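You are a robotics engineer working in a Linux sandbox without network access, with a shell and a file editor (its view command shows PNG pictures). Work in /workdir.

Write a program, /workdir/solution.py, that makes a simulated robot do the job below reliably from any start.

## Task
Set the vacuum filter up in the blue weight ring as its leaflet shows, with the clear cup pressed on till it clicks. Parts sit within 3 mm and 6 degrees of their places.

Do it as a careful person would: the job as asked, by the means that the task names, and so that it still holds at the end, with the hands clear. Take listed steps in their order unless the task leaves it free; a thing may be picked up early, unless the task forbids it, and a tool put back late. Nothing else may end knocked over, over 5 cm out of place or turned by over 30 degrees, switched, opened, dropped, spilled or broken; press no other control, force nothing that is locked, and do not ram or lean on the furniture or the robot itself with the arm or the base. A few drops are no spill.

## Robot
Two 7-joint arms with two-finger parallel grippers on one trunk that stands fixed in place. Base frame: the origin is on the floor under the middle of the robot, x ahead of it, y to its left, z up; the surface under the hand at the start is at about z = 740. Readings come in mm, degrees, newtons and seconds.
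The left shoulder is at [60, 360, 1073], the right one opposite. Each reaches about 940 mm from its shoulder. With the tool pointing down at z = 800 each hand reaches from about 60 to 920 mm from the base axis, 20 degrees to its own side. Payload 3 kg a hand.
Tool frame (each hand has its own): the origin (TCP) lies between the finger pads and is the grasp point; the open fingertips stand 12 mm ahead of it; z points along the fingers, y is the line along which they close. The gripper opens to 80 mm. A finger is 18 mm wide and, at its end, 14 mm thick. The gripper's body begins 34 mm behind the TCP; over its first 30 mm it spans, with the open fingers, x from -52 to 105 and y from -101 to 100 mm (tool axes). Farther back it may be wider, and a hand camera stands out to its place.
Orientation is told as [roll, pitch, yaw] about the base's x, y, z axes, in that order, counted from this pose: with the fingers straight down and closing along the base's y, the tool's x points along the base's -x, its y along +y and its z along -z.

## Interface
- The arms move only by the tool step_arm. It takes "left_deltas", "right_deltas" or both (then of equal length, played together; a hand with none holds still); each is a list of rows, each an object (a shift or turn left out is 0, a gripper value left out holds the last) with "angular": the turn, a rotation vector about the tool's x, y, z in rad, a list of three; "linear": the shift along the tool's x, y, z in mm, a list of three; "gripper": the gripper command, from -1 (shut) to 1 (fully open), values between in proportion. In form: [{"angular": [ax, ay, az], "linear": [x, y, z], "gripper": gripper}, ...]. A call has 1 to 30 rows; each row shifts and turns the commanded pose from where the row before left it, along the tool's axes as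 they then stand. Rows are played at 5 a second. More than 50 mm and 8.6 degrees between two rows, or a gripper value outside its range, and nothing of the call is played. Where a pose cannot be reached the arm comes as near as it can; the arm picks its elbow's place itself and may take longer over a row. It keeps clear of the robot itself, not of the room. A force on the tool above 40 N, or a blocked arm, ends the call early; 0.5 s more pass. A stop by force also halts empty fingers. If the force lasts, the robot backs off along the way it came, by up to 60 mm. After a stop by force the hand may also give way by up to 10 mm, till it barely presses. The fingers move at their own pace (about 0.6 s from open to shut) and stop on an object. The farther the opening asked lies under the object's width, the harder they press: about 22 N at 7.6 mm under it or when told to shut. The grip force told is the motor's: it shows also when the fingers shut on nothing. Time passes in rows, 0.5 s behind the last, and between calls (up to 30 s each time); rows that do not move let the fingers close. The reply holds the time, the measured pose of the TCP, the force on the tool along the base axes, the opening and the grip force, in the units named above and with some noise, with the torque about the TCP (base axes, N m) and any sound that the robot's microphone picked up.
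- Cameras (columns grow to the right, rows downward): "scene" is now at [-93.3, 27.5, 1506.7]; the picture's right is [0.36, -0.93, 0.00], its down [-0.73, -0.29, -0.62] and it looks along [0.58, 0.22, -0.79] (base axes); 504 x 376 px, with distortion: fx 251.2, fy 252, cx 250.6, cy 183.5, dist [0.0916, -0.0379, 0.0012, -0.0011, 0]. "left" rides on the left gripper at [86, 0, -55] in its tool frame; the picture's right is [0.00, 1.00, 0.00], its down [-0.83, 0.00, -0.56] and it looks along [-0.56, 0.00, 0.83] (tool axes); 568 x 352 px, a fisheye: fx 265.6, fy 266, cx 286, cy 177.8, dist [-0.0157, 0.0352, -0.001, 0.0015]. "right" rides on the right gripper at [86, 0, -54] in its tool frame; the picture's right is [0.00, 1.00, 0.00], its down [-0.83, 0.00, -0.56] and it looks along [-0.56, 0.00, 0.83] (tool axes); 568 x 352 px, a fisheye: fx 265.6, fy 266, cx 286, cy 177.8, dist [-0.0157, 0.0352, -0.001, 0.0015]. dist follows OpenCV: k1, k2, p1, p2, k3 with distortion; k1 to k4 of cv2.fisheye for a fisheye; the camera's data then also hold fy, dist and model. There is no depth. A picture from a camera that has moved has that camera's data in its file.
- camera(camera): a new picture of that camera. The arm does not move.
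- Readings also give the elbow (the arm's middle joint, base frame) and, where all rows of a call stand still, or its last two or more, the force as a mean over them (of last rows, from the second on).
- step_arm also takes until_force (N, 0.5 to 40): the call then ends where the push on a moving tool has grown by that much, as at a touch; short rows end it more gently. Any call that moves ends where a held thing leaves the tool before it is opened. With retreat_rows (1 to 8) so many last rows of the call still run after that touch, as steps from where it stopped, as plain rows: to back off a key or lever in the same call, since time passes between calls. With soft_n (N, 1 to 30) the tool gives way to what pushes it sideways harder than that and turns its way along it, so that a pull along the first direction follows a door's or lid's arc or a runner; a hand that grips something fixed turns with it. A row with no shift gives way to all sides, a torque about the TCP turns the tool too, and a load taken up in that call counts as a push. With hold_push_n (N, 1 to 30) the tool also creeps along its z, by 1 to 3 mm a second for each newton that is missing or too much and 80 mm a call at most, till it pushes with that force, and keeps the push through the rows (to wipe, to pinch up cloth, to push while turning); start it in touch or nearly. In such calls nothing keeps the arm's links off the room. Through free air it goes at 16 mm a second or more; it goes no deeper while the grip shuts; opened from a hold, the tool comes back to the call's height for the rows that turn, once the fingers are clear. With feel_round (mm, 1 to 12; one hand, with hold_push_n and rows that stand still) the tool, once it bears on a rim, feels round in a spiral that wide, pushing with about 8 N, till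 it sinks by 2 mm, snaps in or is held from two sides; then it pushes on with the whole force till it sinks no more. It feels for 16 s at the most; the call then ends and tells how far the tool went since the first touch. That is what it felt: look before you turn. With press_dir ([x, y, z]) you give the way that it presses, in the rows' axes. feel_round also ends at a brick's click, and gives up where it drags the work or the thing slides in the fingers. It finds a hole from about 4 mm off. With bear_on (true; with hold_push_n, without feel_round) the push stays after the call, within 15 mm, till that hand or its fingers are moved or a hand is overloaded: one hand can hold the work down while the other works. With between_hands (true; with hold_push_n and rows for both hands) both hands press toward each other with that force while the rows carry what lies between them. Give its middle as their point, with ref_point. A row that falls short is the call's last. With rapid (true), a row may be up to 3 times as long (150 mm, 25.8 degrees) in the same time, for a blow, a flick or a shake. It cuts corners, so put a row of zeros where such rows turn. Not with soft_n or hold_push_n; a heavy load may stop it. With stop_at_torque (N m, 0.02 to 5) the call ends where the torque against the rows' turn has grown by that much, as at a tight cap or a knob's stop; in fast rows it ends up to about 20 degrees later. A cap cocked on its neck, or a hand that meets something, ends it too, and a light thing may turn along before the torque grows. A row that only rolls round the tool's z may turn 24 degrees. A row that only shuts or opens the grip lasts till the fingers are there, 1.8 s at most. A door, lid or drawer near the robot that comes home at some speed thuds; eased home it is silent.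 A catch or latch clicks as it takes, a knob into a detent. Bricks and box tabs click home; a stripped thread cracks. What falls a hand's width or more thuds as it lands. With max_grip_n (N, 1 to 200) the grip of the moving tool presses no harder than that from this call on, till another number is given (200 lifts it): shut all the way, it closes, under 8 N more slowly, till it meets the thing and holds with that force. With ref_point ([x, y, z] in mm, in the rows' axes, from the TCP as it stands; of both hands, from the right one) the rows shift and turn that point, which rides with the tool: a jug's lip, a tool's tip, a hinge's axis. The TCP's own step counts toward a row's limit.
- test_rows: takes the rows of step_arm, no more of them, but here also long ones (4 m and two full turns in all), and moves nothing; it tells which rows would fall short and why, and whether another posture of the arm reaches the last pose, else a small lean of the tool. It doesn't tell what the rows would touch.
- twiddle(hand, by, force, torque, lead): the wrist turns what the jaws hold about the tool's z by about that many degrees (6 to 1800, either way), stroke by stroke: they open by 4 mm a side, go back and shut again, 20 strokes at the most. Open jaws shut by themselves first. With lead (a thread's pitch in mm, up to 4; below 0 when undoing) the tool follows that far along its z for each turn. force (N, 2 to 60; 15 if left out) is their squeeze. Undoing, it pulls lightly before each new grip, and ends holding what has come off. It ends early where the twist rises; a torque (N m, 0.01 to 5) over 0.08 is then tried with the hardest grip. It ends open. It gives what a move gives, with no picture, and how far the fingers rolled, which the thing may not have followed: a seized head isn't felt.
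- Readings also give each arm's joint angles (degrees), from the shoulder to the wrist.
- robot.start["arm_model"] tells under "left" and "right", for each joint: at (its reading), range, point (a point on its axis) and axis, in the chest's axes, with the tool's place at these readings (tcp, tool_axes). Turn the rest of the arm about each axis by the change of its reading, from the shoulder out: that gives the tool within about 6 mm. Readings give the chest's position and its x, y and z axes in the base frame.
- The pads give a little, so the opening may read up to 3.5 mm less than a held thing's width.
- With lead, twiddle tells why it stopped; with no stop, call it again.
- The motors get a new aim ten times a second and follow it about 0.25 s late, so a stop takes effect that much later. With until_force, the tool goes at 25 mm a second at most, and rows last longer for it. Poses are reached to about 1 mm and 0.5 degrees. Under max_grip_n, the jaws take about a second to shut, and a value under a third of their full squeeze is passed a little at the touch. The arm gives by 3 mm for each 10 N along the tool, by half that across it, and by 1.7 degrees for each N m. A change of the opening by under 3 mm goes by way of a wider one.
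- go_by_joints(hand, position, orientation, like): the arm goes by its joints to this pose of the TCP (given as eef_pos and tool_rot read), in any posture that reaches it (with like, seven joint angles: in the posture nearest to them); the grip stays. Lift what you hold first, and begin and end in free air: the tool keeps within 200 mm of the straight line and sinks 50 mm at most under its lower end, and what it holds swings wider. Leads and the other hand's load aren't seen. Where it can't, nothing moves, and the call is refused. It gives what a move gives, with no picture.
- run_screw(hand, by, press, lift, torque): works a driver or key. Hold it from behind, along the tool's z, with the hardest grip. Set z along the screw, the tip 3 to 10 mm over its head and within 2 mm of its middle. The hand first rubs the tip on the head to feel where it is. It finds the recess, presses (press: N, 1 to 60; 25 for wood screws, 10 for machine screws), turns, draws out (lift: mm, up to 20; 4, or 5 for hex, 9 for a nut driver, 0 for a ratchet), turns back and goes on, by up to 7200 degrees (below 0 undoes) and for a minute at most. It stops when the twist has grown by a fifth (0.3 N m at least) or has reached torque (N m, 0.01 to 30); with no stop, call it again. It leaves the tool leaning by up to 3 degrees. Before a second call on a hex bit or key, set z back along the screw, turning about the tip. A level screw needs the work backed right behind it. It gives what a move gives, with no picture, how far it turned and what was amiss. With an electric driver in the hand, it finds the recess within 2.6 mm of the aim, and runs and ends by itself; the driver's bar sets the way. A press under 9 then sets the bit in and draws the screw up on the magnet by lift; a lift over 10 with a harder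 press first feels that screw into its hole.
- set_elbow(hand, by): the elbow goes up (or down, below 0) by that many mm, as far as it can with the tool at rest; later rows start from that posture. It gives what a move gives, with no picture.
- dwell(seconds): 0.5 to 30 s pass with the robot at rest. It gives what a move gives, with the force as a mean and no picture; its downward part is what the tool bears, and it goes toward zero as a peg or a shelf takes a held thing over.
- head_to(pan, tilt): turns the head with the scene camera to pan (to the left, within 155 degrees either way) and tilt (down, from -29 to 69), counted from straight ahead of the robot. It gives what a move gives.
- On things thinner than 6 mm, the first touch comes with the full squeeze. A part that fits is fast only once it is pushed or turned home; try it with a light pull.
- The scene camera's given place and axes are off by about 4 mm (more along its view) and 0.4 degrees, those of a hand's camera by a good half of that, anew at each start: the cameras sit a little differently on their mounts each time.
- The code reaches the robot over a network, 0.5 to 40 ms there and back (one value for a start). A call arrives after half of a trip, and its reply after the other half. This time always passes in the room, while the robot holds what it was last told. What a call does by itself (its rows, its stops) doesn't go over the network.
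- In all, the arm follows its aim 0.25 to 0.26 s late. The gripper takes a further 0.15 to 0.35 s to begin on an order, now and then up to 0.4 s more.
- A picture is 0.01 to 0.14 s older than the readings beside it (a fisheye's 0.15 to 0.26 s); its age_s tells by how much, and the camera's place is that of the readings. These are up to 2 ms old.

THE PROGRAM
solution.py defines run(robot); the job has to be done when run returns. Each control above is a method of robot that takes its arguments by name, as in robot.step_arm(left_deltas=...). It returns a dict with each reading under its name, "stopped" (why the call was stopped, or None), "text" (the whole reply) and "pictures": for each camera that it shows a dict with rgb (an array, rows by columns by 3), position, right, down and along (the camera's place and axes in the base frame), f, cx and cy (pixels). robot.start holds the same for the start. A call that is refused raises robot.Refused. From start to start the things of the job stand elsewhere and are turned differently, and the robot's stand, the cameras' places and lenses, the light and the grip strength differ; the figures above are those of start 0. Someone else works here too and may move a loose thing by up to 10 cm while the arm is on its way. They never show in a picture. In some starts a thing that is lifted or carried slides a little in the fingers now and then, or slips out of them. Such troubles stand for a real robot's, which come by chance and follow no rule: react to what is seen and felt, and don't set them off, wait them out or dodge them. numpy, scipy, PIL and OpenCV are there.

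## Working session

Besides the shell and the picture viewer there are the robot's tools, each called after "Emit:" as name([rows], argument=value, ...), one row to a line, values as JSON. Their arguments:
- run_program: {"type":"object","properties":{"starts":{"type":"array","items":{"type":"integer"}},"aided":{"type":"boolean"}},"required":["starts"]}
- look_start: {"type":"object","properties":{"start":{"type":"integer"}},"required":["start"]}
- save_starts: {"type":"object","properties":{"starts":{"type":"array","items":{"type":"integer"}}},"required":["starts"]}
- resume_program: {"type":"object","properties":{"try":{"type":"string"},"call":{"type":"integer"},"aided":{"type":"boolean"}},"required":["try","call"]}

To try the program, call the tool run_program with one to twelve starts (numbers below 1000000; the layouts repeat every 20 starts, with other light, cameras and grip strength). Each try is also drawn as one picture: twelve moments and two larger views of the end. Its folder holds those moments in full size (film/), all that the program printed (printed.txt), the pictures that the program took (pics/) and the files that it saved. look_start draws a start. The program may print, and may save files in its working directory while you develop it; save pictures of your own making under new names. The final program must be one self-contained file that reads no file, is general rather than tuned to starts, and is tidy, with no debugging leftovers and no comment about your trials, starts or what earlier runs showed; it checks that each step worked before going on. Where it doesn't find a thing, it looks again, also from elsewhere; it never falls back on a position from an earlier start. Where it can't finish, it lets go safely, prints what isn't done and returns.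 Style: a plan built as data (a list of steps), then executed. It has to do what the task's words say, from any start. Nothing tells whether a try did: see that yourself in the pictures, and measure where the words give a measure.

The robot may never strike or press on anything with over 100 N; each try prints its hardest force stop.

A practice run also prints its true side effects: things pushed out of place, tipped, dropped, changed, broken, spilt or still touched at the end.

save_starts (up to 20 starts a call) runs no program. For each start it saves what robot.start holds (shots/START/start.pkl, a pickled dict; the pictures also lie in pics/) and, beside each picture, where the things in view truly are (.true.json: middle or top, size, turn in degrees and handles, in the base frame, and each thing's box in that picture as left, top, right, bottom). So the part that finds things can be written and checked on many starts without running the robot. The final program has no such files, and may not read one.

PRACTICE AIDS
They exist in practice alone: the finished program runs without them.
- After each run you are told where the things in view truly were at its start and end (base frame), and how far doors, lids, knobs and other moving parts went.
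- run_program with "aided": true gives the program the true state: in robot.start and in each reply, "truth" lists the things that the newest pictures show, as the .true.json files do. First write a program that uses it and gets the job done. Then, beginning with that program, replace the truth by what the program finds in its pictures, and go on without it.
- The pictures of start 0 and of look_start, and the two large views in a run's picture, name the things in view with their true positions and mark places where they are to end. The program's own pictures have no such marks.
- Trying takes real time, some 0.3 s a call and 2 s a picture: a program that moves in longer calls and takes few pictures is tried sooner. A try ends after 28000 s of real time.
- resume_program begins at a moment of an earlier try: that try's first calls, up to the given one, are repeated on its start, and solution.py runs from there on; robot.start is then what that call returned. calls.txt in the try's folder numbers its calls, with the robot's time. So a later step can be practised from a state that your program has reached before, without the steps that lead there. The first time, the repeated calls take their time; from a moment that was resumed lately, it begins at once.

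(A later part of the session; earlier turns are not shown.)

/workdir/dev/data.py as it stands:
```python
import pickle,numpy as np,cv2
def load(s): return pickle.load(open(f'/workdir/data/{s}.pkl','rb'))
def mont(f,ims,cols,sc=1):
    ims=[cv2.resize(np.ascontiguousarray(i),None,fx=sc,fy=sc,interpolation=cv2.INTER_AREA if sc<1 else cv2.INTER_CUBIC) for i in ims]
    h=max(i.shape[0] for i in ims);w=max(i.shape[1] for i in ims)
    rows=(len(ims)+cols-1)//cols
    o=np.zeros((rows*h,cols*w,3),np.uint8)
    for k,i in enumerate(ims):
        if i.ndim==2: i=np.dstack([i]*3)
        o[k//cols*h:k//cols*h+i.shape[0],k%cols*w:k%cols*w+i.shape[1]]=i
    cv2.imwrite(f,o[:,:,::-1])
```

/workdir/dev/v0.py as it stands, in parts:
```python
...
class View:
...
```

View /workdir/out/a.png

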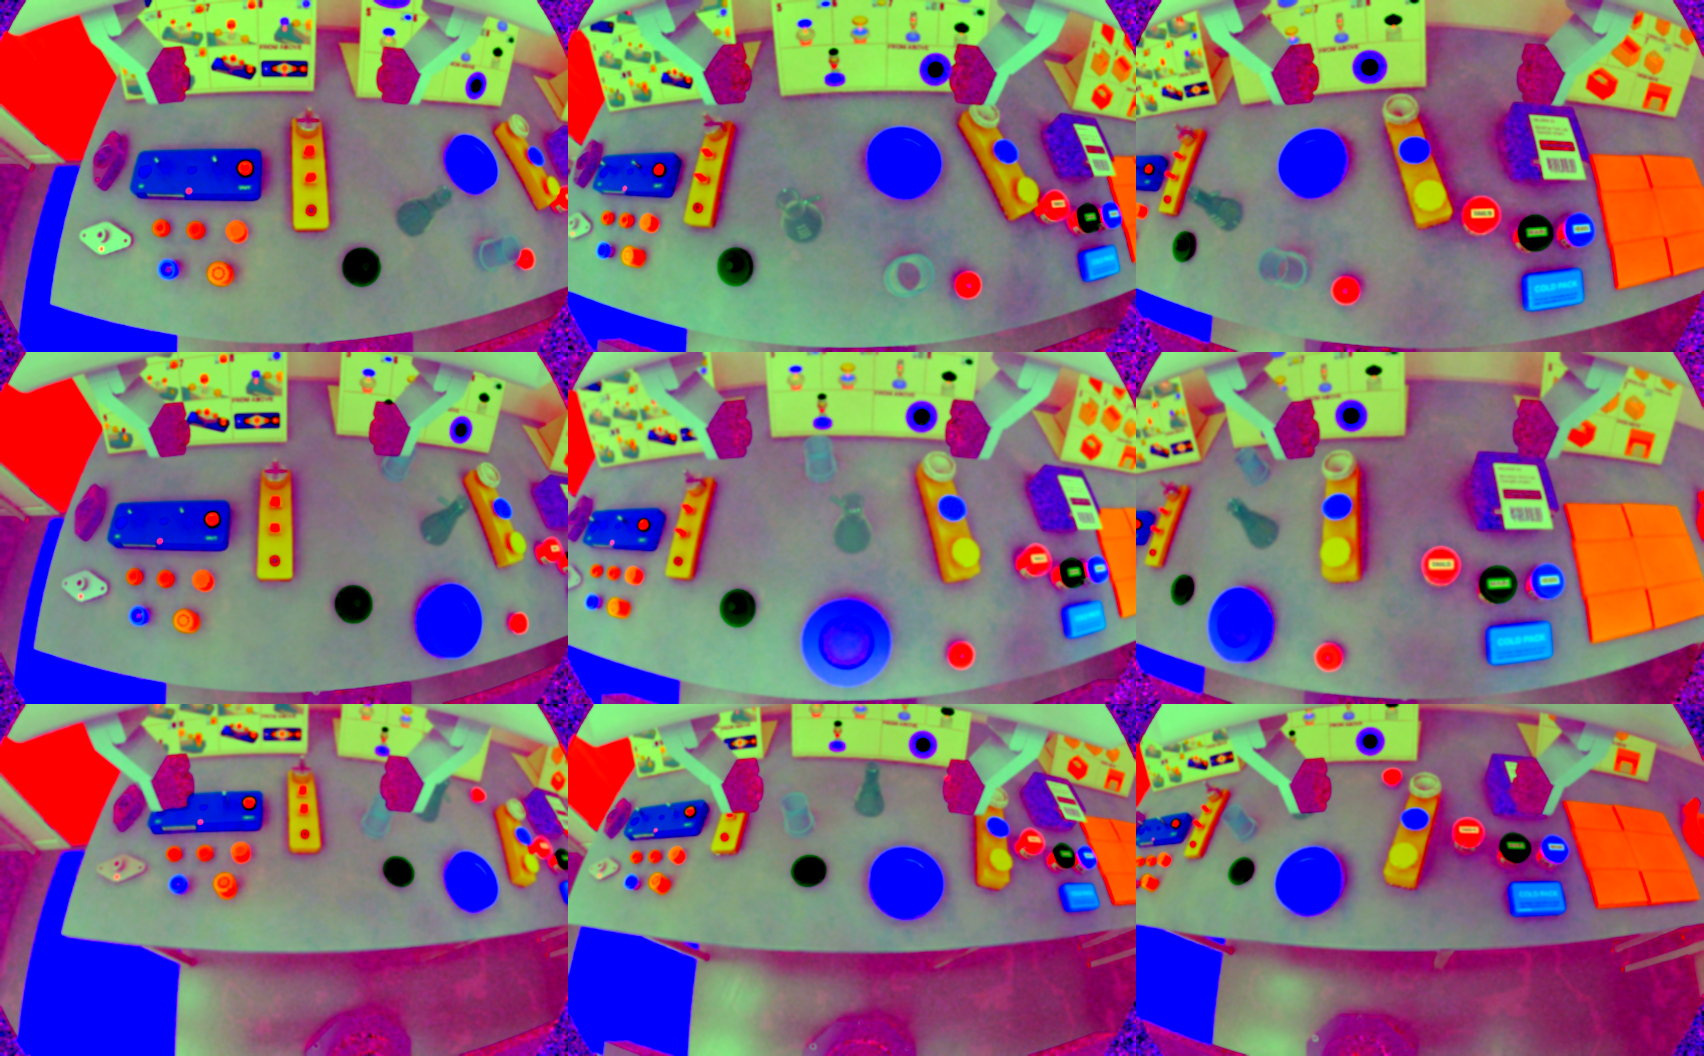

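```bash
cd /workdir && python3 - <<'E'
import sys; sys.path.insert(0,'dev')
from data import *; from v0 import *
np.set_printoptions(precision=3,suppress=True,linewidth=200)
for s in (20,23,31):
    L=load(s)
    for l in L[:-1]:
        v=View(l); t=v.table
        f=[q['centre'] for q in l['truth'] if q['name']=='side-arm flask']
        print(s,l['hand'][0],l['tag'][:8],np.round(l['pos']),np.array([t[0]-t[1],t[2]-t[1],t.mean()]),f)
print([ (t['name'],t['centre'],t['size'],t['yaw'],t['tilt']) for t in load(23)[2]['truth'] if 'leaf' in t['name']])
import json
d=pickle.load(open('shots/0/start.pkl','rb')); print(d['arm_model']['right'])
E
```

```text
20 l survey [ 380.  319. 1071.] [ 0.    -0.022  4.536] [[679.0, 49.0, 792.0]]
20 l survey [ 618.  322. 1070.] [ 0.005 -0.016  4.566] [[679.0, 49.0, 792.0]]
20 l survey [ 623.   39. 1067.] [ 0.    -0.01   4.631] [[679.0, 49.0, 792.0]]
20 r survey [ 383.   37. 1072.] [ 0.043 -0.022  4.507] [[679.0, 49.0, 792.0]]
20 r survey [ 378. -242. 1071.] [ 0.039 -0.02   4.612] [[679.0, 49.0, 792.0]]
20 r survey [ 619. -239. 1070.] [ 0.044 -0.011  4.5  ] [[679.0, 49.0, 792.0]]
20 l cal [ 506.  158. 1001.] [ 0.    -0.02   4.608] [[679.0, 49.0, 792.0]]
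20 l cal [507. 156. 877.] [ 0.    -0.01   4.571] [[679.0, 49.0, 792.0]]
20 l cal [508. 156. 881.] [ 0.    -0.01   4.612] [[679.0, 49.0, 792.0]]
20 l cal [509. 156. 998.] [ 0.01  -0.01   4.585] [[679.0, 49.0, 792.0]]
20 l side-arm [678.  49. 905.] [ 0.    -0.021  4.557] [[721.0, 131.0, 792.0]]
20 l funnel c [653. 154. 880.] [ 0.    -0.011  4.529] [[721.0, 131.0, 792.0]]
20 l rubber b [430. 354. 871.] [ 0.01  -0.005  4.587] [[721.0, 131.0, 792.0]]
20 l funnel l [367. 198. 870.] [ 0.    -0.01   4.622] [[721.0, 131.0, 792.0]]
20 l funnel b [625. -52. 868.] [ 0.012 -0.012  4.419] [[721.0, 131.0, 792.0]]
20 l filter d [472. -48. 869.] [ 0.    -0.022  4.514] [[721.0, 131.0, 792.0]]
23 l survey [ 380.  322. 1070.] [ 0.016 -0.067  4.803] [[427.0, 104.0, 792.0]]
23 l survey [ 621.  318. 1075.] [ 0.016 -0.06   4.781] [[427.0, 104.0, 792.0]]
23 l survey [ 616.   43. 1066.] [ 0.018 -0.056  4.688] [[427.0, 104.0, 792.0]]
23 r survey [ 382.   40. 1070.] [ 0.    -0.053  4.547] [[427.0, 104.0, 792.0]]
23 r survey [ 375. -240. 1071.] [ 0.01  -0.043  4.543] [[427.0, 104.0, 792.0]]
23 r survey [ 620. -244. 1068.] [ 0.    -0.053  4.557] [[427.0, 104.0, 792.0]]
23 r cal [ 542.  -41. 1000.] [ 0.01  -0.053  4.55 ] [[427.0, 104.0, 792.0]]
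23 r cal [542. -42. 882.] [ 0.011 -0.059  4.45 ] [[427.0, 104.0, 792.0]]
23 r cal [541. -41. 880.] [ 0.    -0.057  4.492] [[427.0, 104.0, 792.0]]
23 r cal [542. -41. 998.] [ 0.01  -0.053  4.56 ] [[427.0, 104.0, 792.0]]
23 r side-arm [427. 103. 905.] [ 0.    -0.053  4.326] [[427.0, 104.0, 792.0]]
23 r funnel c [316. -94. 880.] [ 0.    -0.061  4.41 ] [[427.0, 104.0, 792.0]]
23 r rubber b [422. -89. 872.] [ 0.    -0.058  4.458] [[427.0, 104.0, 792.0]]
23 r funnel l [320. 135. 872.] [ 0.    -0.047  4.45 ] [[427.0, 104.0, 792.0]]
23 r funnel b [ 591. -216.  870.] [ 0.012 -0.061  4.426] [[427.0, 104.0, 792.0]]
23 r filter d [ 439. -192.  870.] [ 0.012 -0.06   4.438] [[427.0, 104.0, 792.0]]
31 l survey [ 381.  321. 1070.] [ 0.066 -0.121  4.865] [[375.0, -57.0, 792.0]]
31 l survey [ 619.  321. 1067.] [ 0.062 -0.127  4.815] [[375.0, -57.0, 792.0]]
31 l survey [ 619.   37. 1070.] [ 0.067 -0.132  4.838] [[375.0, -57.0, 792.0]]
31 r survey [ 379.   40. 1069.] [ 0.051 -0.118  4.883] [[375.0, -57.0, 792.0]]
31 r survey [ 380. -239. 1070.] [ 0.047 -0.128  4.801] [[375.0, -57.0, 792.0]]
31 r survey [ 620. -242. 1072.] [ 0.052 -0.121  4.86 ] [[375.0, -57.0, 792.0]]
31 l cal [ 409.  109. 1000.] [ 0.069 -0.127  4.817] [[375.0, -57.0, 792.0]]
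31 l cal [407. 113. 881.] [ 0.068 -0.125  4.833] [[375.0, -57.0, 792.0]]
31 l cal [409. 112. 879.] [ 0.075 -0.124  4.843] [[375.0, -57.0, 792.0]]
31 l cal [ 406.  114. 1002.] [ 0.068 -0.126  4.825] [[375.0, -57.0, 792.0]]
31 l side-arm [375. -57. 906.] [ 0.077 -0.122  4.712] [[440.0, -45.0, 792.0]]
31 l funnel c [552. -80. 881.] [ 0.067 -0.132  4.838] [[440.0, -45.0, 792.0]]
31 l rubber b [402. 264. 870.] [ 0.072 -0.115  4.773] [[440.0, -45.0, 792.0]]
31 l funnel l [568. 127. 870.] [ 0.081 -0.126  4.756] [[440.0, -45.0, 792.0]]
31 l funnel b [ 532. -174.  870.] [ 0.07  -0.125  4.691] [[440.0, -45.0, 792.0]]
31 l filter d [ 382. -201.  869.] [ 0.072 -0.13   4.654] [[440.0, -45.0, 792.0]]
[('vacuum filter leaflet', [754.0, -11.0, 873.0], [420.0, 193.0, 265.0], -85.0, 0)]
{'at': [35.96, 2.37, 4.59, 116.76, -0.22, 60.87, 40.63], 'range': [[-164.0, 164.0], [-99.0, 99.0], [-164.0, 164.0], [6.0, 174.0], [-164.0, 164.0], [-33.0, 179.0], [-209.0, 119.0]], 'point': [[60.0, -360.0, 0.0], [60.0, -360.0, 0.0], [70.6, -352.3, 315.7], [133.2, -298.7, 312.3], [418.4, -54.3, 197.5], [418.4, -54.3, 197.5], [485.2, 3.0, 90.5]], 'axis': [[0.0, 0.0, 1.0], [-0.5872, 0.8094, 0.0], [0.0335, 0.0243, 0.9991], [-0.65, 0.7599, 0.0033], [0.6627, 0.5691, -0.4868], [-0.6515, 0.7587, 0.0], [0.0001, 0.0, -1.0]], 'slides': [False, False, False, False, False, False, False], 'tcp': [485.2, 3.0, -9.5], 'tool_axes': [[-1.0, -0.0004, -0.0001], [-0.0004, 1.0, 0.0], [0.0001, 0.0, -1.0]]}
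```

```bash
cd /workdir && cat > dev/p1.py <<'E'
"""Set up the vacuum filter in its weight ring, as the leaflet shows.

Lengths are in mm and angles in degrees, in the robot's base frame. Every part is a body of
revolution; the hand cameras find it by its colour and measure it by its outline.
"""
from dataclasses import dataclass

import cv2
import numpy as np
from scipy import ndimage, optimize
from scipy.spatial.transform import Rotation

TABLE = 740.0
UP = np.array([0.0, 0.0, 1.0])


# ------------------------------------------------------------------------------------ the parts

@dataclass(frozen=True)
class Part:
    name: str
    colour: str
    profile: tuple      # outer shape: (radius, height over the foot), from the foot upward
    probes: tuple       # slices (radius, height) that show the colour, the widest first
    rims: tuple = ()    # circles (radius, height) that show inside the outline
    rest: float = 0.0   # height of the foot over the table where the part is laid out

    @property
    def height(self):
        return self.profile[-1][1]

    @property
    def radius(self):
        return max(r for r, _ in self.profile)


RING = Part('weight ring', 'blue', ((60, 0), (60, 25.3)), ((60, 25),))
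FLASK = Part('flask', 'green glass', ((32, 0), (32.5, 6), (14.5, 68), (14.5, 104)),
             ((32, 4), (23, 38), (14, 70), (14, 98)), ((14.5, 104),))
BUNG = Part('bung', 'red', ((10.5, 0), (10.5, 14), (18, 14), (18, 23)), ((18, 19),))
BASE = Part('funnel base', 'white', ((5, 0), (5, 30), (26, 48), (29.5, 53), (26, 60)), ((28, 56),), rest=6)
SIEVE = Part('sieve', 'blue', ((22, 0), (22, 4)), ((22, 3),), rest=50)
DISC = Part('filter disc', 'cream', ((22, 0), (22, 6)), ((22, 4),), rest=50)
CUP = Part('cup', 'blue glass', ((30, 0), (30, 14), (24, 14), (24, 68)), ((30, 7), (24, 35), (24, 62)), ((24, 68),))
LID = Part('lid', 'green', ((20, 0), (20, 6), (27, 6), (27, 10), (7.5, 10), (7.5, 27)), ((27, 8),))


@dataclass
class Pose:
    """Where a part is: the middle of its foot and its axis."""
    foot: np.ndarray
    axis: np.ndarray

    def at(self, height):
        return self.foot + height * self.axis

    def frame(self):
        side = unit(np.cross([0.0, 1.0, 0.0], self.axis))
        return np.column_stack([side, np.cross(self.axis, side), self.axis])

    @property
    def tilt(self):
        return angle_between(self.axis, UP)


def unit(v):
    return v / (np.linalg.norm(v, axis=-1, keepdims=True) + 1e-12)


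def angle_between(a, b):
    return float(np.degrees(np.arccos(np.clip(np.dot(unit(a), unit(b)), -1, 1))))


def turn(rotvec):
    return Rotation.from_rotvec(rotvec, degrees=True).as_matrix()


def ramp(value, low, high):
    return np.clip((value - low) / (high - low), 0, 1)


def upright(xy, z):
    return Pose(np.array([xy[0], xy[1], z], float), UP)


# --------------------------------------------------------------------------------- the pictures

class Camera:
    """A hand camera: how it sits on the tool, and how the bare table looks in it."""
    PLACE = np.array([85.7, 0.0, -54.0])
    AXES = Rotation.from_euler('xyz', [-34.2, 0, 90], degrees=True).as_matrix()

    def __init__(self):
        self.error = np.zeros(6)
        self.table_rgb = None

    def mount(self):
        return self.PLACE + self.error[:3], self.AXES @ turn(self.error[3:])


class View:
    """One picture of a hand camera, placed by the tool's own readings."""

    def __init__(self, camera, picture, tcp, axes, gap):
        self.camera, self.lens, self.tcp, self.axes, self.gap = camera, picture, tcp, axes, gap
        self.rgb = picture['rgb'].astype(np.float32) + 4
        self.clear = self._clear_of_hand()
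        if camera.table_rgb is None:
            camera.table_rgb = self._table_colour()
        red, green, blue = np.moveaxis(self.rgb / camera.table_rgb, -1, 0)
        self.features = np.dstack([4 * (red - green), 4 * (blue - green), (red + green + blue) / 3])
        red, green, blue = np.moveaxis(np.log(cv2.GaussianBlur(self.rgb, (0, 0), 0.9) / camera.table_rgb), -1, 0)
        self.tones = red - green, blue - green, (red + green + blue) / 3

    @property
    def eye(self):
        return self.tcp + self.axes @ self.camera.mount()[0]

    def project(self, points):
        place, axes = self.camera.mount()
        ray = ((points - self.tcp) @ self.axes - place) @ axes
        off = np.hypot(ray[..., 0], ray[..., 1]) + 1e-9
        theta = np.minimum(np.arctan2(off, ray[..., 2]), 1.5)
        scale = theta * np.polyval([*self.lens['dist'][3::-1], 1], theta ** 2) / off
        return np.stack([self.lens['f'] * scale * ray[..., 0] + self.lens['cx'],
                         self.lens['fy'] * scale * ray[..., 1] + self.lens['cy']], -1)

    @staticmethod
    def sample(image, pixels):
        pixels = pixels.astype(np.float32)
        return cv2.remap(image, pixels[..., 0], pixels[..., 1], cv2.INTER_LINEAR)

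    def _clear_of_hand(self):
        """1 where the picture shows the room, 0 on the hand itself and beyond the lens's rim."""
        rows, cols = np.indices(self.rgb.shape[:2])
        clear = (np.hypot(cols - self.lens['cx'], rows - self.lens['cy']) < 288) & (rows < 325)
        clear = clear.astype(np.uint8)
        for side in (-1, 1):
            inner = self.gap / 2 - 3
            corners = np.array([(x, side * y, z) for x in (-13, 14)
                                for y, z in ((inner, 15), (inner + 24, 15), (inner, -40), (125, -30))])
            hull = cv2.convexHull(self.project(self.tcp + corners @ self.axes.T).round().astype(np.int32))
            cv2.fillConvexPoly(clear, hull, 0)
        return clear.astype(np.float32)

    def _table_colour(self):
        """The mean of the grey pixels that lie around the hand on the table's plane."""
        pixels = self.project(grid_points(self.tcp[:2] - 200, self.tcp[:2] + 200, 4, TABLE))
        colours = self.sample(cv2.blur(self.rgb, (5, 5)), pixels)[self.sample(self.clear, pixels) > 0.99]
        logs = np.log(colours)
        middle = np.median(logs[np.ptp(logs, axis=1) < 0.35], axis=0)
        for spread in (0.06, 0.03):
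            middle = logs[(np.ptp(logs - middle, axis=1) < spread) & (abs(logs - middle).mean(1) < 0.25)].mean(0)
        return np.exp(middle).astype(np.float32)

    def shows(self, colour):
        """For each pixel, how much it looks like that colour (about 0 to 1)."""
        rg, bg, light = self.tones
        if colour == 'blue':
            return ramp(bg, 0.2, 0.45) * ramp(bg - rg, 0.3, 0.6) * ramp(bg + rg, -0.2, 0.0)
        if colour == 'red':
            return ramp(rg, 0.35, 0.7) * ramp(bg, -0.7, -0.5)
        if colour == 'green':
            return ramp(-rg, 0.15, 0.45) * ramp(-bg, 0.15, 0.4)
        if colour == 'cream':
            return ramp(np.hypot(rg - 0.07, bg + 0.19), 0.11, 0.06) * ramp(light, -0.1, 0.6)
        if colour == 'white':
            return ramp(np.hypot(rg - 0.02, bg + 0.03), 0.09, 0.05) * ramp(light, -0.1, 0.4)
        if colour == 'table':
            return ramp(np.hypot(rg, bg), 0.07, 0.045) * ramp(light, -0.9, -0.7) * ramp(light, 0.5, 0.4)
        tint = {'green glass': (-0.085, -0.028), 'blue glass': (-0.042, 0.01)}[colour]
        along = (rg * tint[0] + bg * tint[1]) / np.dot(tint, tint)
        return np.clip(along, 0, 1) * ramp(np.hypot(rg - tint[0], bg - tint[1]), 0.075, 0.03) * ramp(light, -0.7, -0.45)


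def grid_points(low, high, step, z):
    xs, ys = np.meshgrid(np.arange(low[0], high[0], step), np.arange(low[1], high[1], step), indexing='ij')
    return np.dstack([xs, ys, np.full(xs.shape, z)])


def disc_mean(image, outer, inner=0.0):
    """The mean of the image over a disc or an annulus around each cell (radii in cells)."""
    span = np.arange(-int(outer) - 1, int(outer) + 2)
    distance = np.hypot(*np.meshgrid(span, span))
    kernel = ramp(distance, outer + 0.5, outer - 0.5) * (ramp(distance, inner - 0.5, inner + 0.5) if inner else 1)
    return cv2.filter2D(image, -1, (kernel / kernel.sum()).astype(np.float32), borderType=cv2.BORDER_REPLICATE)


def colour_peaks(part, views, z, low, high, step=3.0):
    """Places in the box where the part, upright with its foot at z, explains its colour: best first."""
    total = weight = 0.0
    for view in views:
        shown = view.shows(part.colour).astype(np.float32)
        inside, seen, around = [], [], None
        for radius, height in part.probes:
            pixels = view.project(grid_points(low, high, step, z + height))
            clear = view.sample(view.clear, pixels)
            layer = view.sample(shown, pixels) * clear
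            seen.append(disc_mean(clear, radius / step))
            inside.append(disc_mean(layer, (radius - 1) / step) / (seen[-1] + 0.02))
            if around is None:
                band = (radius + 12) / step, (radius + 4) / step
                around = disc_mean(layer, *band) / (disc_mean(clear, *band) + 0.02)
        trust = ramp(np.mean(seen, axis=0), 0.6, 0.95)
        total = total + trust * (np.mean(inside, axis=0) - 1.5 * around)
        weight = weight + trust
    score = total / np.maximum(weight, 1.0)
    cells = np.argwhere((score == ndimage.maximum_filter(score, 11)) & (score > 0.05))
    peaks = [(float(score[i, j]), np.asarray(low) + step * np.array([i, j])) for i, j in cells]
    return sorted(peaks, key=lambda peak: -peak[0])
E
cat > dev/vt.py <<'E'
import sys; sys.path.insert(0,'/workdir/dev')
from data import *
exec(open('/workdir/dev/p1.py').read())
import os
if os.path.exists('/workdir/dev/p2.py'): exec(open('/workdir/dev/p2.py').read())
np.set_printoptions(precision=2,suppress=True,linewidth=200)
def rpy(r,p,y): return Rotation.from_euler('xyz',[r,p,y],degrees=True).as_matrix()@np.diag([-1.,1.,-1.])
TN={'flask weight ring':RING,'side-arm flask':FLASK,'rubber bung':BUNG,'funnel base':BASE,'sieve plate':SIEVE,'filter disc':DISC,'funnel cup':CUP,'funnel lid':LID}
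def tr(l):
    o={}
    for t in l['truth']:
        if t['name'] in TN:
            c=np.array(t['centre'][:2])
            if TN[t['name']] is FLASK: a=np.radians(t['yaw']); c=c-2.5*np.array([np.cos(a),np.sin(a)])
            o[TN[t['name']]]=c
    return o
def views(s):
    L=load(s); cams={'left':Camera(),'right':Camera()}; V=[]
    for l in L[:-1]:
        v=View(cams[l['hand']],l['pic'],np.array(l['pos']),rpy(*l['rot']),l['gap']); v.tag=l['tag']; v.T=tr(l); v.hand=l['hand']; V.append(v)
    return V
E
cat > dev/t2.py <<'E'
from vt import *
import time
for s in range(20,40):
    V=views(s)[:6]; T={}
    for v in V[::-1]: T.update(v.T)
    o=''; t0=time.time()
    for p in TN.values():
        pk=colour_peaks(p,V,TABLE+p.rest,(220,-480),(860,520))
        good=[k for k in pk if np.linalg.norm(k[1]-T[p])<10]; bad=[k for k in pk if np.linalg.norm(k[1]-T[p])>=10]
        o+=' %s %.2f/%.2f(%d)%s'%(p.name[-4:],good[0][0] if good else 0,bad[0][0] if bad else 0,np.linalg.norm(good[0][1]-T[p]) if good else 99,'' if good and (not bad or bad[0][0]<good[0][0]) else '!!')
    print(s,o,round(time.time()-t0,1))
v=V[3]; mont('/workdir/out/a.png',[(v.lens['rgb']*(.4+.6*v.clear[...,None])).astype(np.uint8)]+[(v.shows(c)*255).astype(np.uint8) for c in ['blue','red','green','cream','white','table','green glass','blue glass']],3)
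E
cd dev && python3 t2.py
```

```text
20  ring 0.68/0.20(4) lask 0.54/0.16(4) bung 0.87/0.21(5) base 0.50/0.35(3) ieve 0.93/0.18(3) disc 0.59/0.13(3) cup 0.40/0.22(2) lid 0.96/0.22(2) 2.3
21  ring 0.77/0.17(4) lask 0.52/0.17(3) bung 0.92/0.29(4) base 0.43/0.30(3) ieve 0.92/0.37(5) disc 0.56/0.11(5) cup 0.19/0.19(4)!! lid 0.92/0.44(3) 2.2
22  ring 0.66/0.20(2) lask 0.50/0.18(2) bung 0.89/0.24(4) base 0.37/0.39(4)!! ieve 0.85/0.37(3) disc 0.54/0.07(1) cup 0.33/0.22(1) lid 0.93/0.36(2) 2.1
23  ring 0.71/0.17(1) lask 0.55/0.19(1) bung 0.92/0.23(0) base 0.37/0.41(3)!! ieve 0.91/0.27(1) disc 0.49/0.19(2) cup 0.00/0.26(99)!! lid 0.96/0.51(2) 2.0
24  ring 0.76/0.19(3) lask 0.51/0.17(2) bung 0.81/0.25(3) base 0.38/0.34(3) ieve 0.87/0.39(2) disc 0.50/0.10(3) cup 0.38/0.25(3) lid 0.91/0.44(2) 2.0
25  ring 0.80/0.17(1) lask 0.50/0.18(1) bung 0.84/0.32(2) base 0.37/0.16(1) ieve 0.81/0.27(1) disc 0.48/0.09(1) cup 0.31/0.23(2) lid 0.94/0.31(2) 2.0
26  ring 0.68/0.18(5) lask 0.52/0.25(3) bung 0.87/0.29(5) base 0.41/0.18(8) ieve 0.88/0.41(6) disc 0.56/0.11(3) cup 0.48/0.08(5) lid 0.95/0.21(4) 2.1
27  ring 0.72/0.20(3) lask 0.50/0.15(1) bung 0.86/0.25(4) base 0.43/0.31(2) ieve 0.88/0.19(3) disc 0.56/0.09(2) cup 0.34/0.14(1) lid 0.89/0.26(2) 2.1
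28  ring 0.71/0.17(6) lask 0.55/0.13(5) bung 0.86/0.27(5) base 0.42/0.30(6) ieve 0.91/0.24(5) disc 0.55/0.06(5) cup 0.37/0.16(5) lid 0.95/0.24(5) 2.0
29  ring 0.67/0.20(2) lask 0.54/0.16(2) bung 0.91/0.20(2) base 0.47/0.33(5) ieve 0.90/0.20(4) disc 0.58/0.11(0) cup 0.41/0.12(2) lid 0.92/0.21(2) 2.0
30  ring 0.69/0.17(2) lask 0.53/0.17(4) bung 0.90/0.29(3) base 0.38/0.35(3) ieve 0.90/0.38(2) disc 0.55/0.11(2) cup 0.33/0.26(9) lid 0.93/0.48(2) 2.1
31  ring 0.77/0.19(2) lask 0.47/0.14(3) bung 0.86/0.24(3) base 0.44/0.37(3) ieve 0.93/0.40(2) disc 0.54/0.08(3) cup 0.35/0.14(2) lid 0.94/0.48(1) 2.1
32  ring 0.72/0.18(2) lask 0.38/0.18(2) bung 0.94/0.26(2) base 0.47/0.38(5) ieve 0.93/0.36(2) disc 0.55/0.10(2) cup 0.37/0.30(2) lid 0.95/0.29(0) 2.0
33  ring 0.68/0.18(4) lask 0.51/0.14(3) bung 0.91/0.30(3) base 0.33/0.26(4) ieve 0.82/0.33(1) disc 0.43/0.08(5) cup 0.37/0.15(4) lid 0.92/0.30(2) 1.9
34  ring 0.78/0.17(4) lask 0.58/0.18(1) bung 0.84/0.32(2) base 0.32/0.25(5) ieve 0.92/0.26(2) disc 0.53/0.08(3) cup 0.39/0.24(1) lid 0.90/0.37(2) 1.9
35  ring 0.81/0.18(2) lask 0.46/0.18(3) bung 0.88/0.24(2) base 0.48/0.32(2) ieve 0.93/0.41(2) disc 0.62/0.13(2) cup 0.44/0.19(1) lid 0.95/0.33(1) 2.0
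36  ring 0.76/0.18(5) lask 0.50/0.17(3) bung 0.90/0.19(1) base 0.44/0.36(1) ieve 0.78/0.27(3) disc 0.58/0.14(3) cup 0.22/0.29(2)!! lid 0.96/0.50(2) 2.0
37  ring 0.74/0.17(6) lask 0.50/0.18(3) bung 0.89/0.30(2) base 0.43/0.43(4) ieve 0.92/0.29(4) disc 0.57/0.10(5) cup 0.12/0.25(2)!! lid 0.96/0.47(3) 2.0
38  ring 0.74/0.18(5) lask 0.48/0.21(1) bung 0.93/0.28(0) base 0.51/0.33(6) ieve 0.93/0.19(1) disc 0.60/0.10(3) cup 0.25/0.13(1) lid 0.91/0.25(1) 2.0
39  ring 0.74/0.17(6) lask 0.44/0.19(3) bung 0.92/0.22(3) base 0.47/0.36(6) ieve 0.96/0.35(3) disc 0.54/0.11(4) cup 0.35/0.13(4) lid 0.97/0.33(3) 2.0
```

View /workdir/out/a.png

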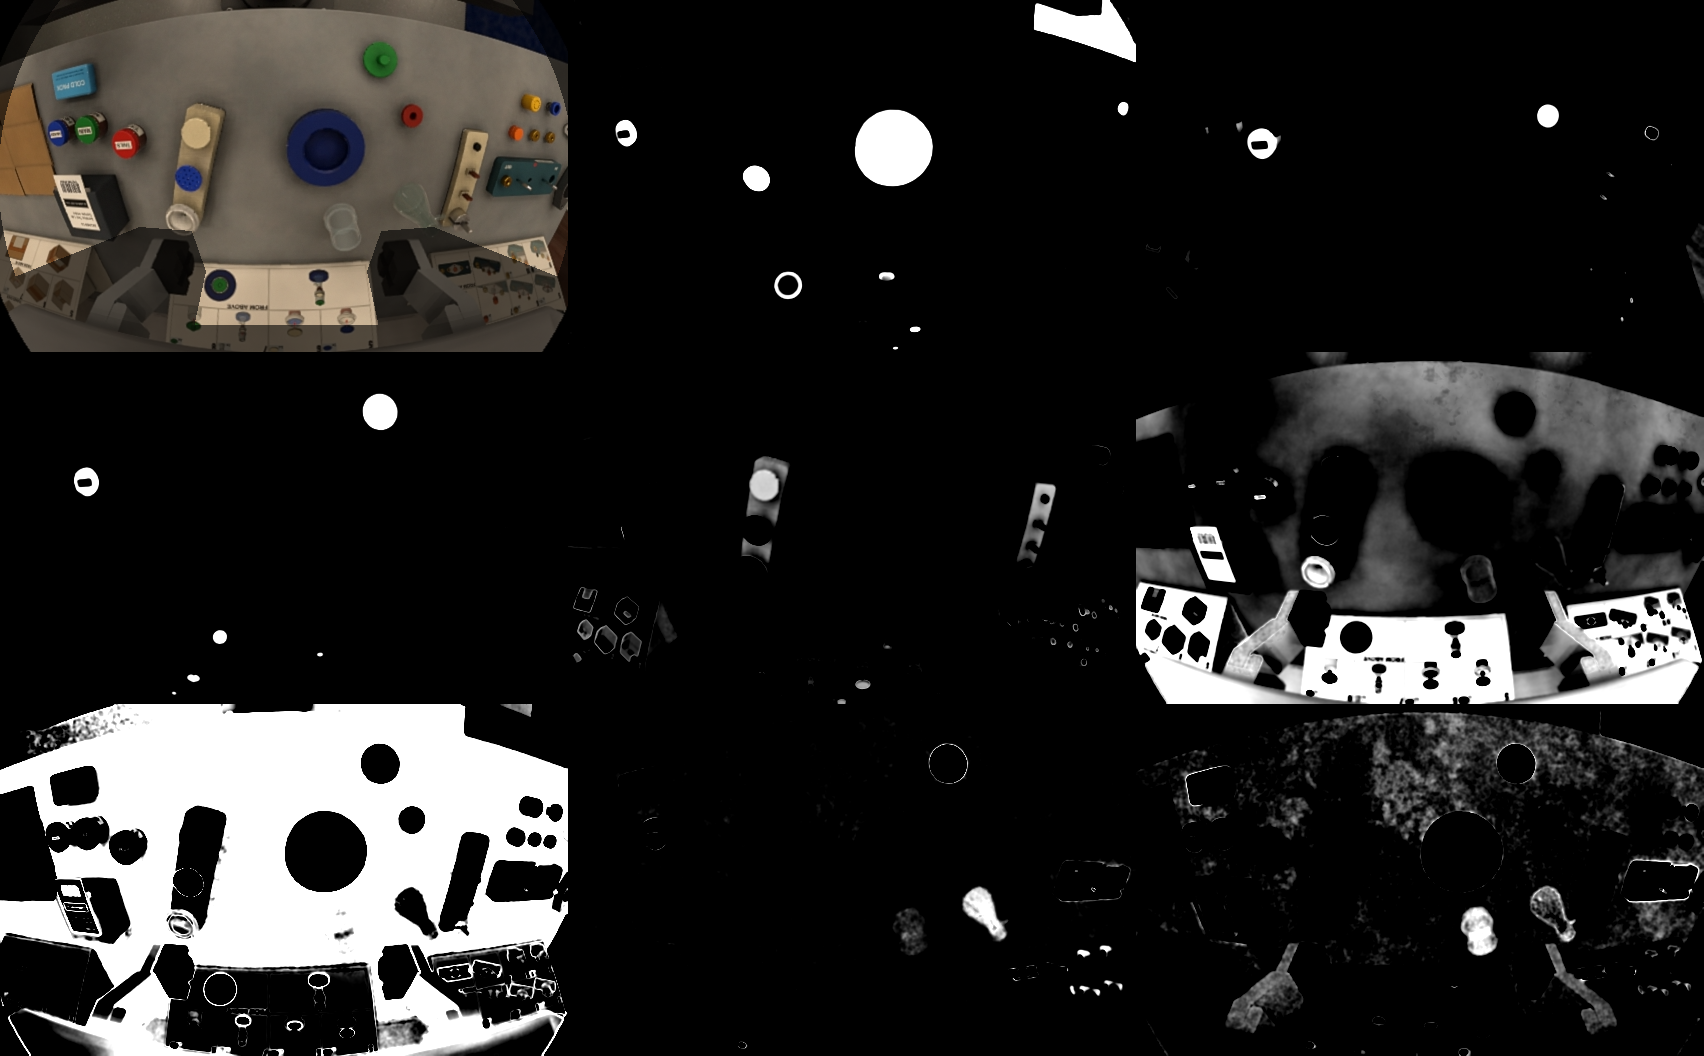

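```bash
cd /workdir && cat > dev/t3.py <<'E'
from vt import *
ims=[]
for s,i in ((23,3),(23,4),(37,3),(36,4),(21,3),(23,11)):
    v=views(s)[i]; rg,bg,li=v.tones
    Y,X=np.indices(rg.shape); X=(X-284)/284; Y=(Y-176)/176
    def fit(A):
        ok=(v.clear>0)&(np.hypot(rg,bg)<.05)&(li>-.5)&(li<.4)
        ok[1::2]=0; ok[:,1::2]=0
        B=np.dstack([rg,bg]); m=ok.copy()
        for sp in (.03,.02,.02):
            c=np.linalg.lstsq(A[m],B[m],rcond=None)[0]; r=B-A@c; m=ok&(np.hypot(r[...,0],r[...,1])<sp)
        return r,c
    r0=np.dstack([rg,bg]); r1,c1=fit(np.dstack([X*0+1,li.clip(-.5,.4)])); r2,c2=fit(np.dstack([X*0+1,li.clip(-.5,.4),X,Y,X*X,X*Y,Y*Y]))
    print(c1.T,c2.T)
    for r in (r0,r1,r2): ims.append(np.clip(128+np.dstack([r[...,0],0*X,r[...,1]])*2000,0,255).astype(np.uint8))
mont('/workdir/out/a.png',ims,3,.8)
E
cd dev; python3 t3.py
```

```text
[[ 0.   -0.01]
 [ 0.    0.03]] [[-0.   -0.02  0.   -0.    0.   -0.01  0.  ]
 [-0.    0.03 -0.   -0.01  0.01  0.   -0.01]]
[[-0.   -0.01]
 [ 0.    0.03]] [[-0.   -0.02  0.    0.    0.   -0.01  0.  ]
 [ 0.    0.03 -0.   -0.01 -0.   -0.   -0.01]]
[[ 0.   -0.01]
 [-0.    0.02]] [[ 0.   -0.01  0.    0.01  0.   -0.01  0.01]
 [-0.    0.01  0.   -0.01  0.    0.   -0.01]]
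[[ 0.   -0.02]
 [-0.    0.02]] [[-0.   -0.02 -0.    0.    0.   -0.    0.01]
 [ 0.    0.03 -0.   -0.01 -0.01 -0.   -0.02]]
[[ 0.   -0.01]
 [-0.    0.02]] [[ 0.   -0.01  0.    0.    0.   -0.    0.  ]
 [-0.    0.02 -0.   -0.01  0.    0.   -0.01]]
[[-0.   -0.02]
 [ 0.    0.02]] [[-0.   -0.02  0.    0.   -0.   -0.01  0.01]
 [ 0.    0.02 -0.   -0.01 -0.   -0.01 -0.01]]
```

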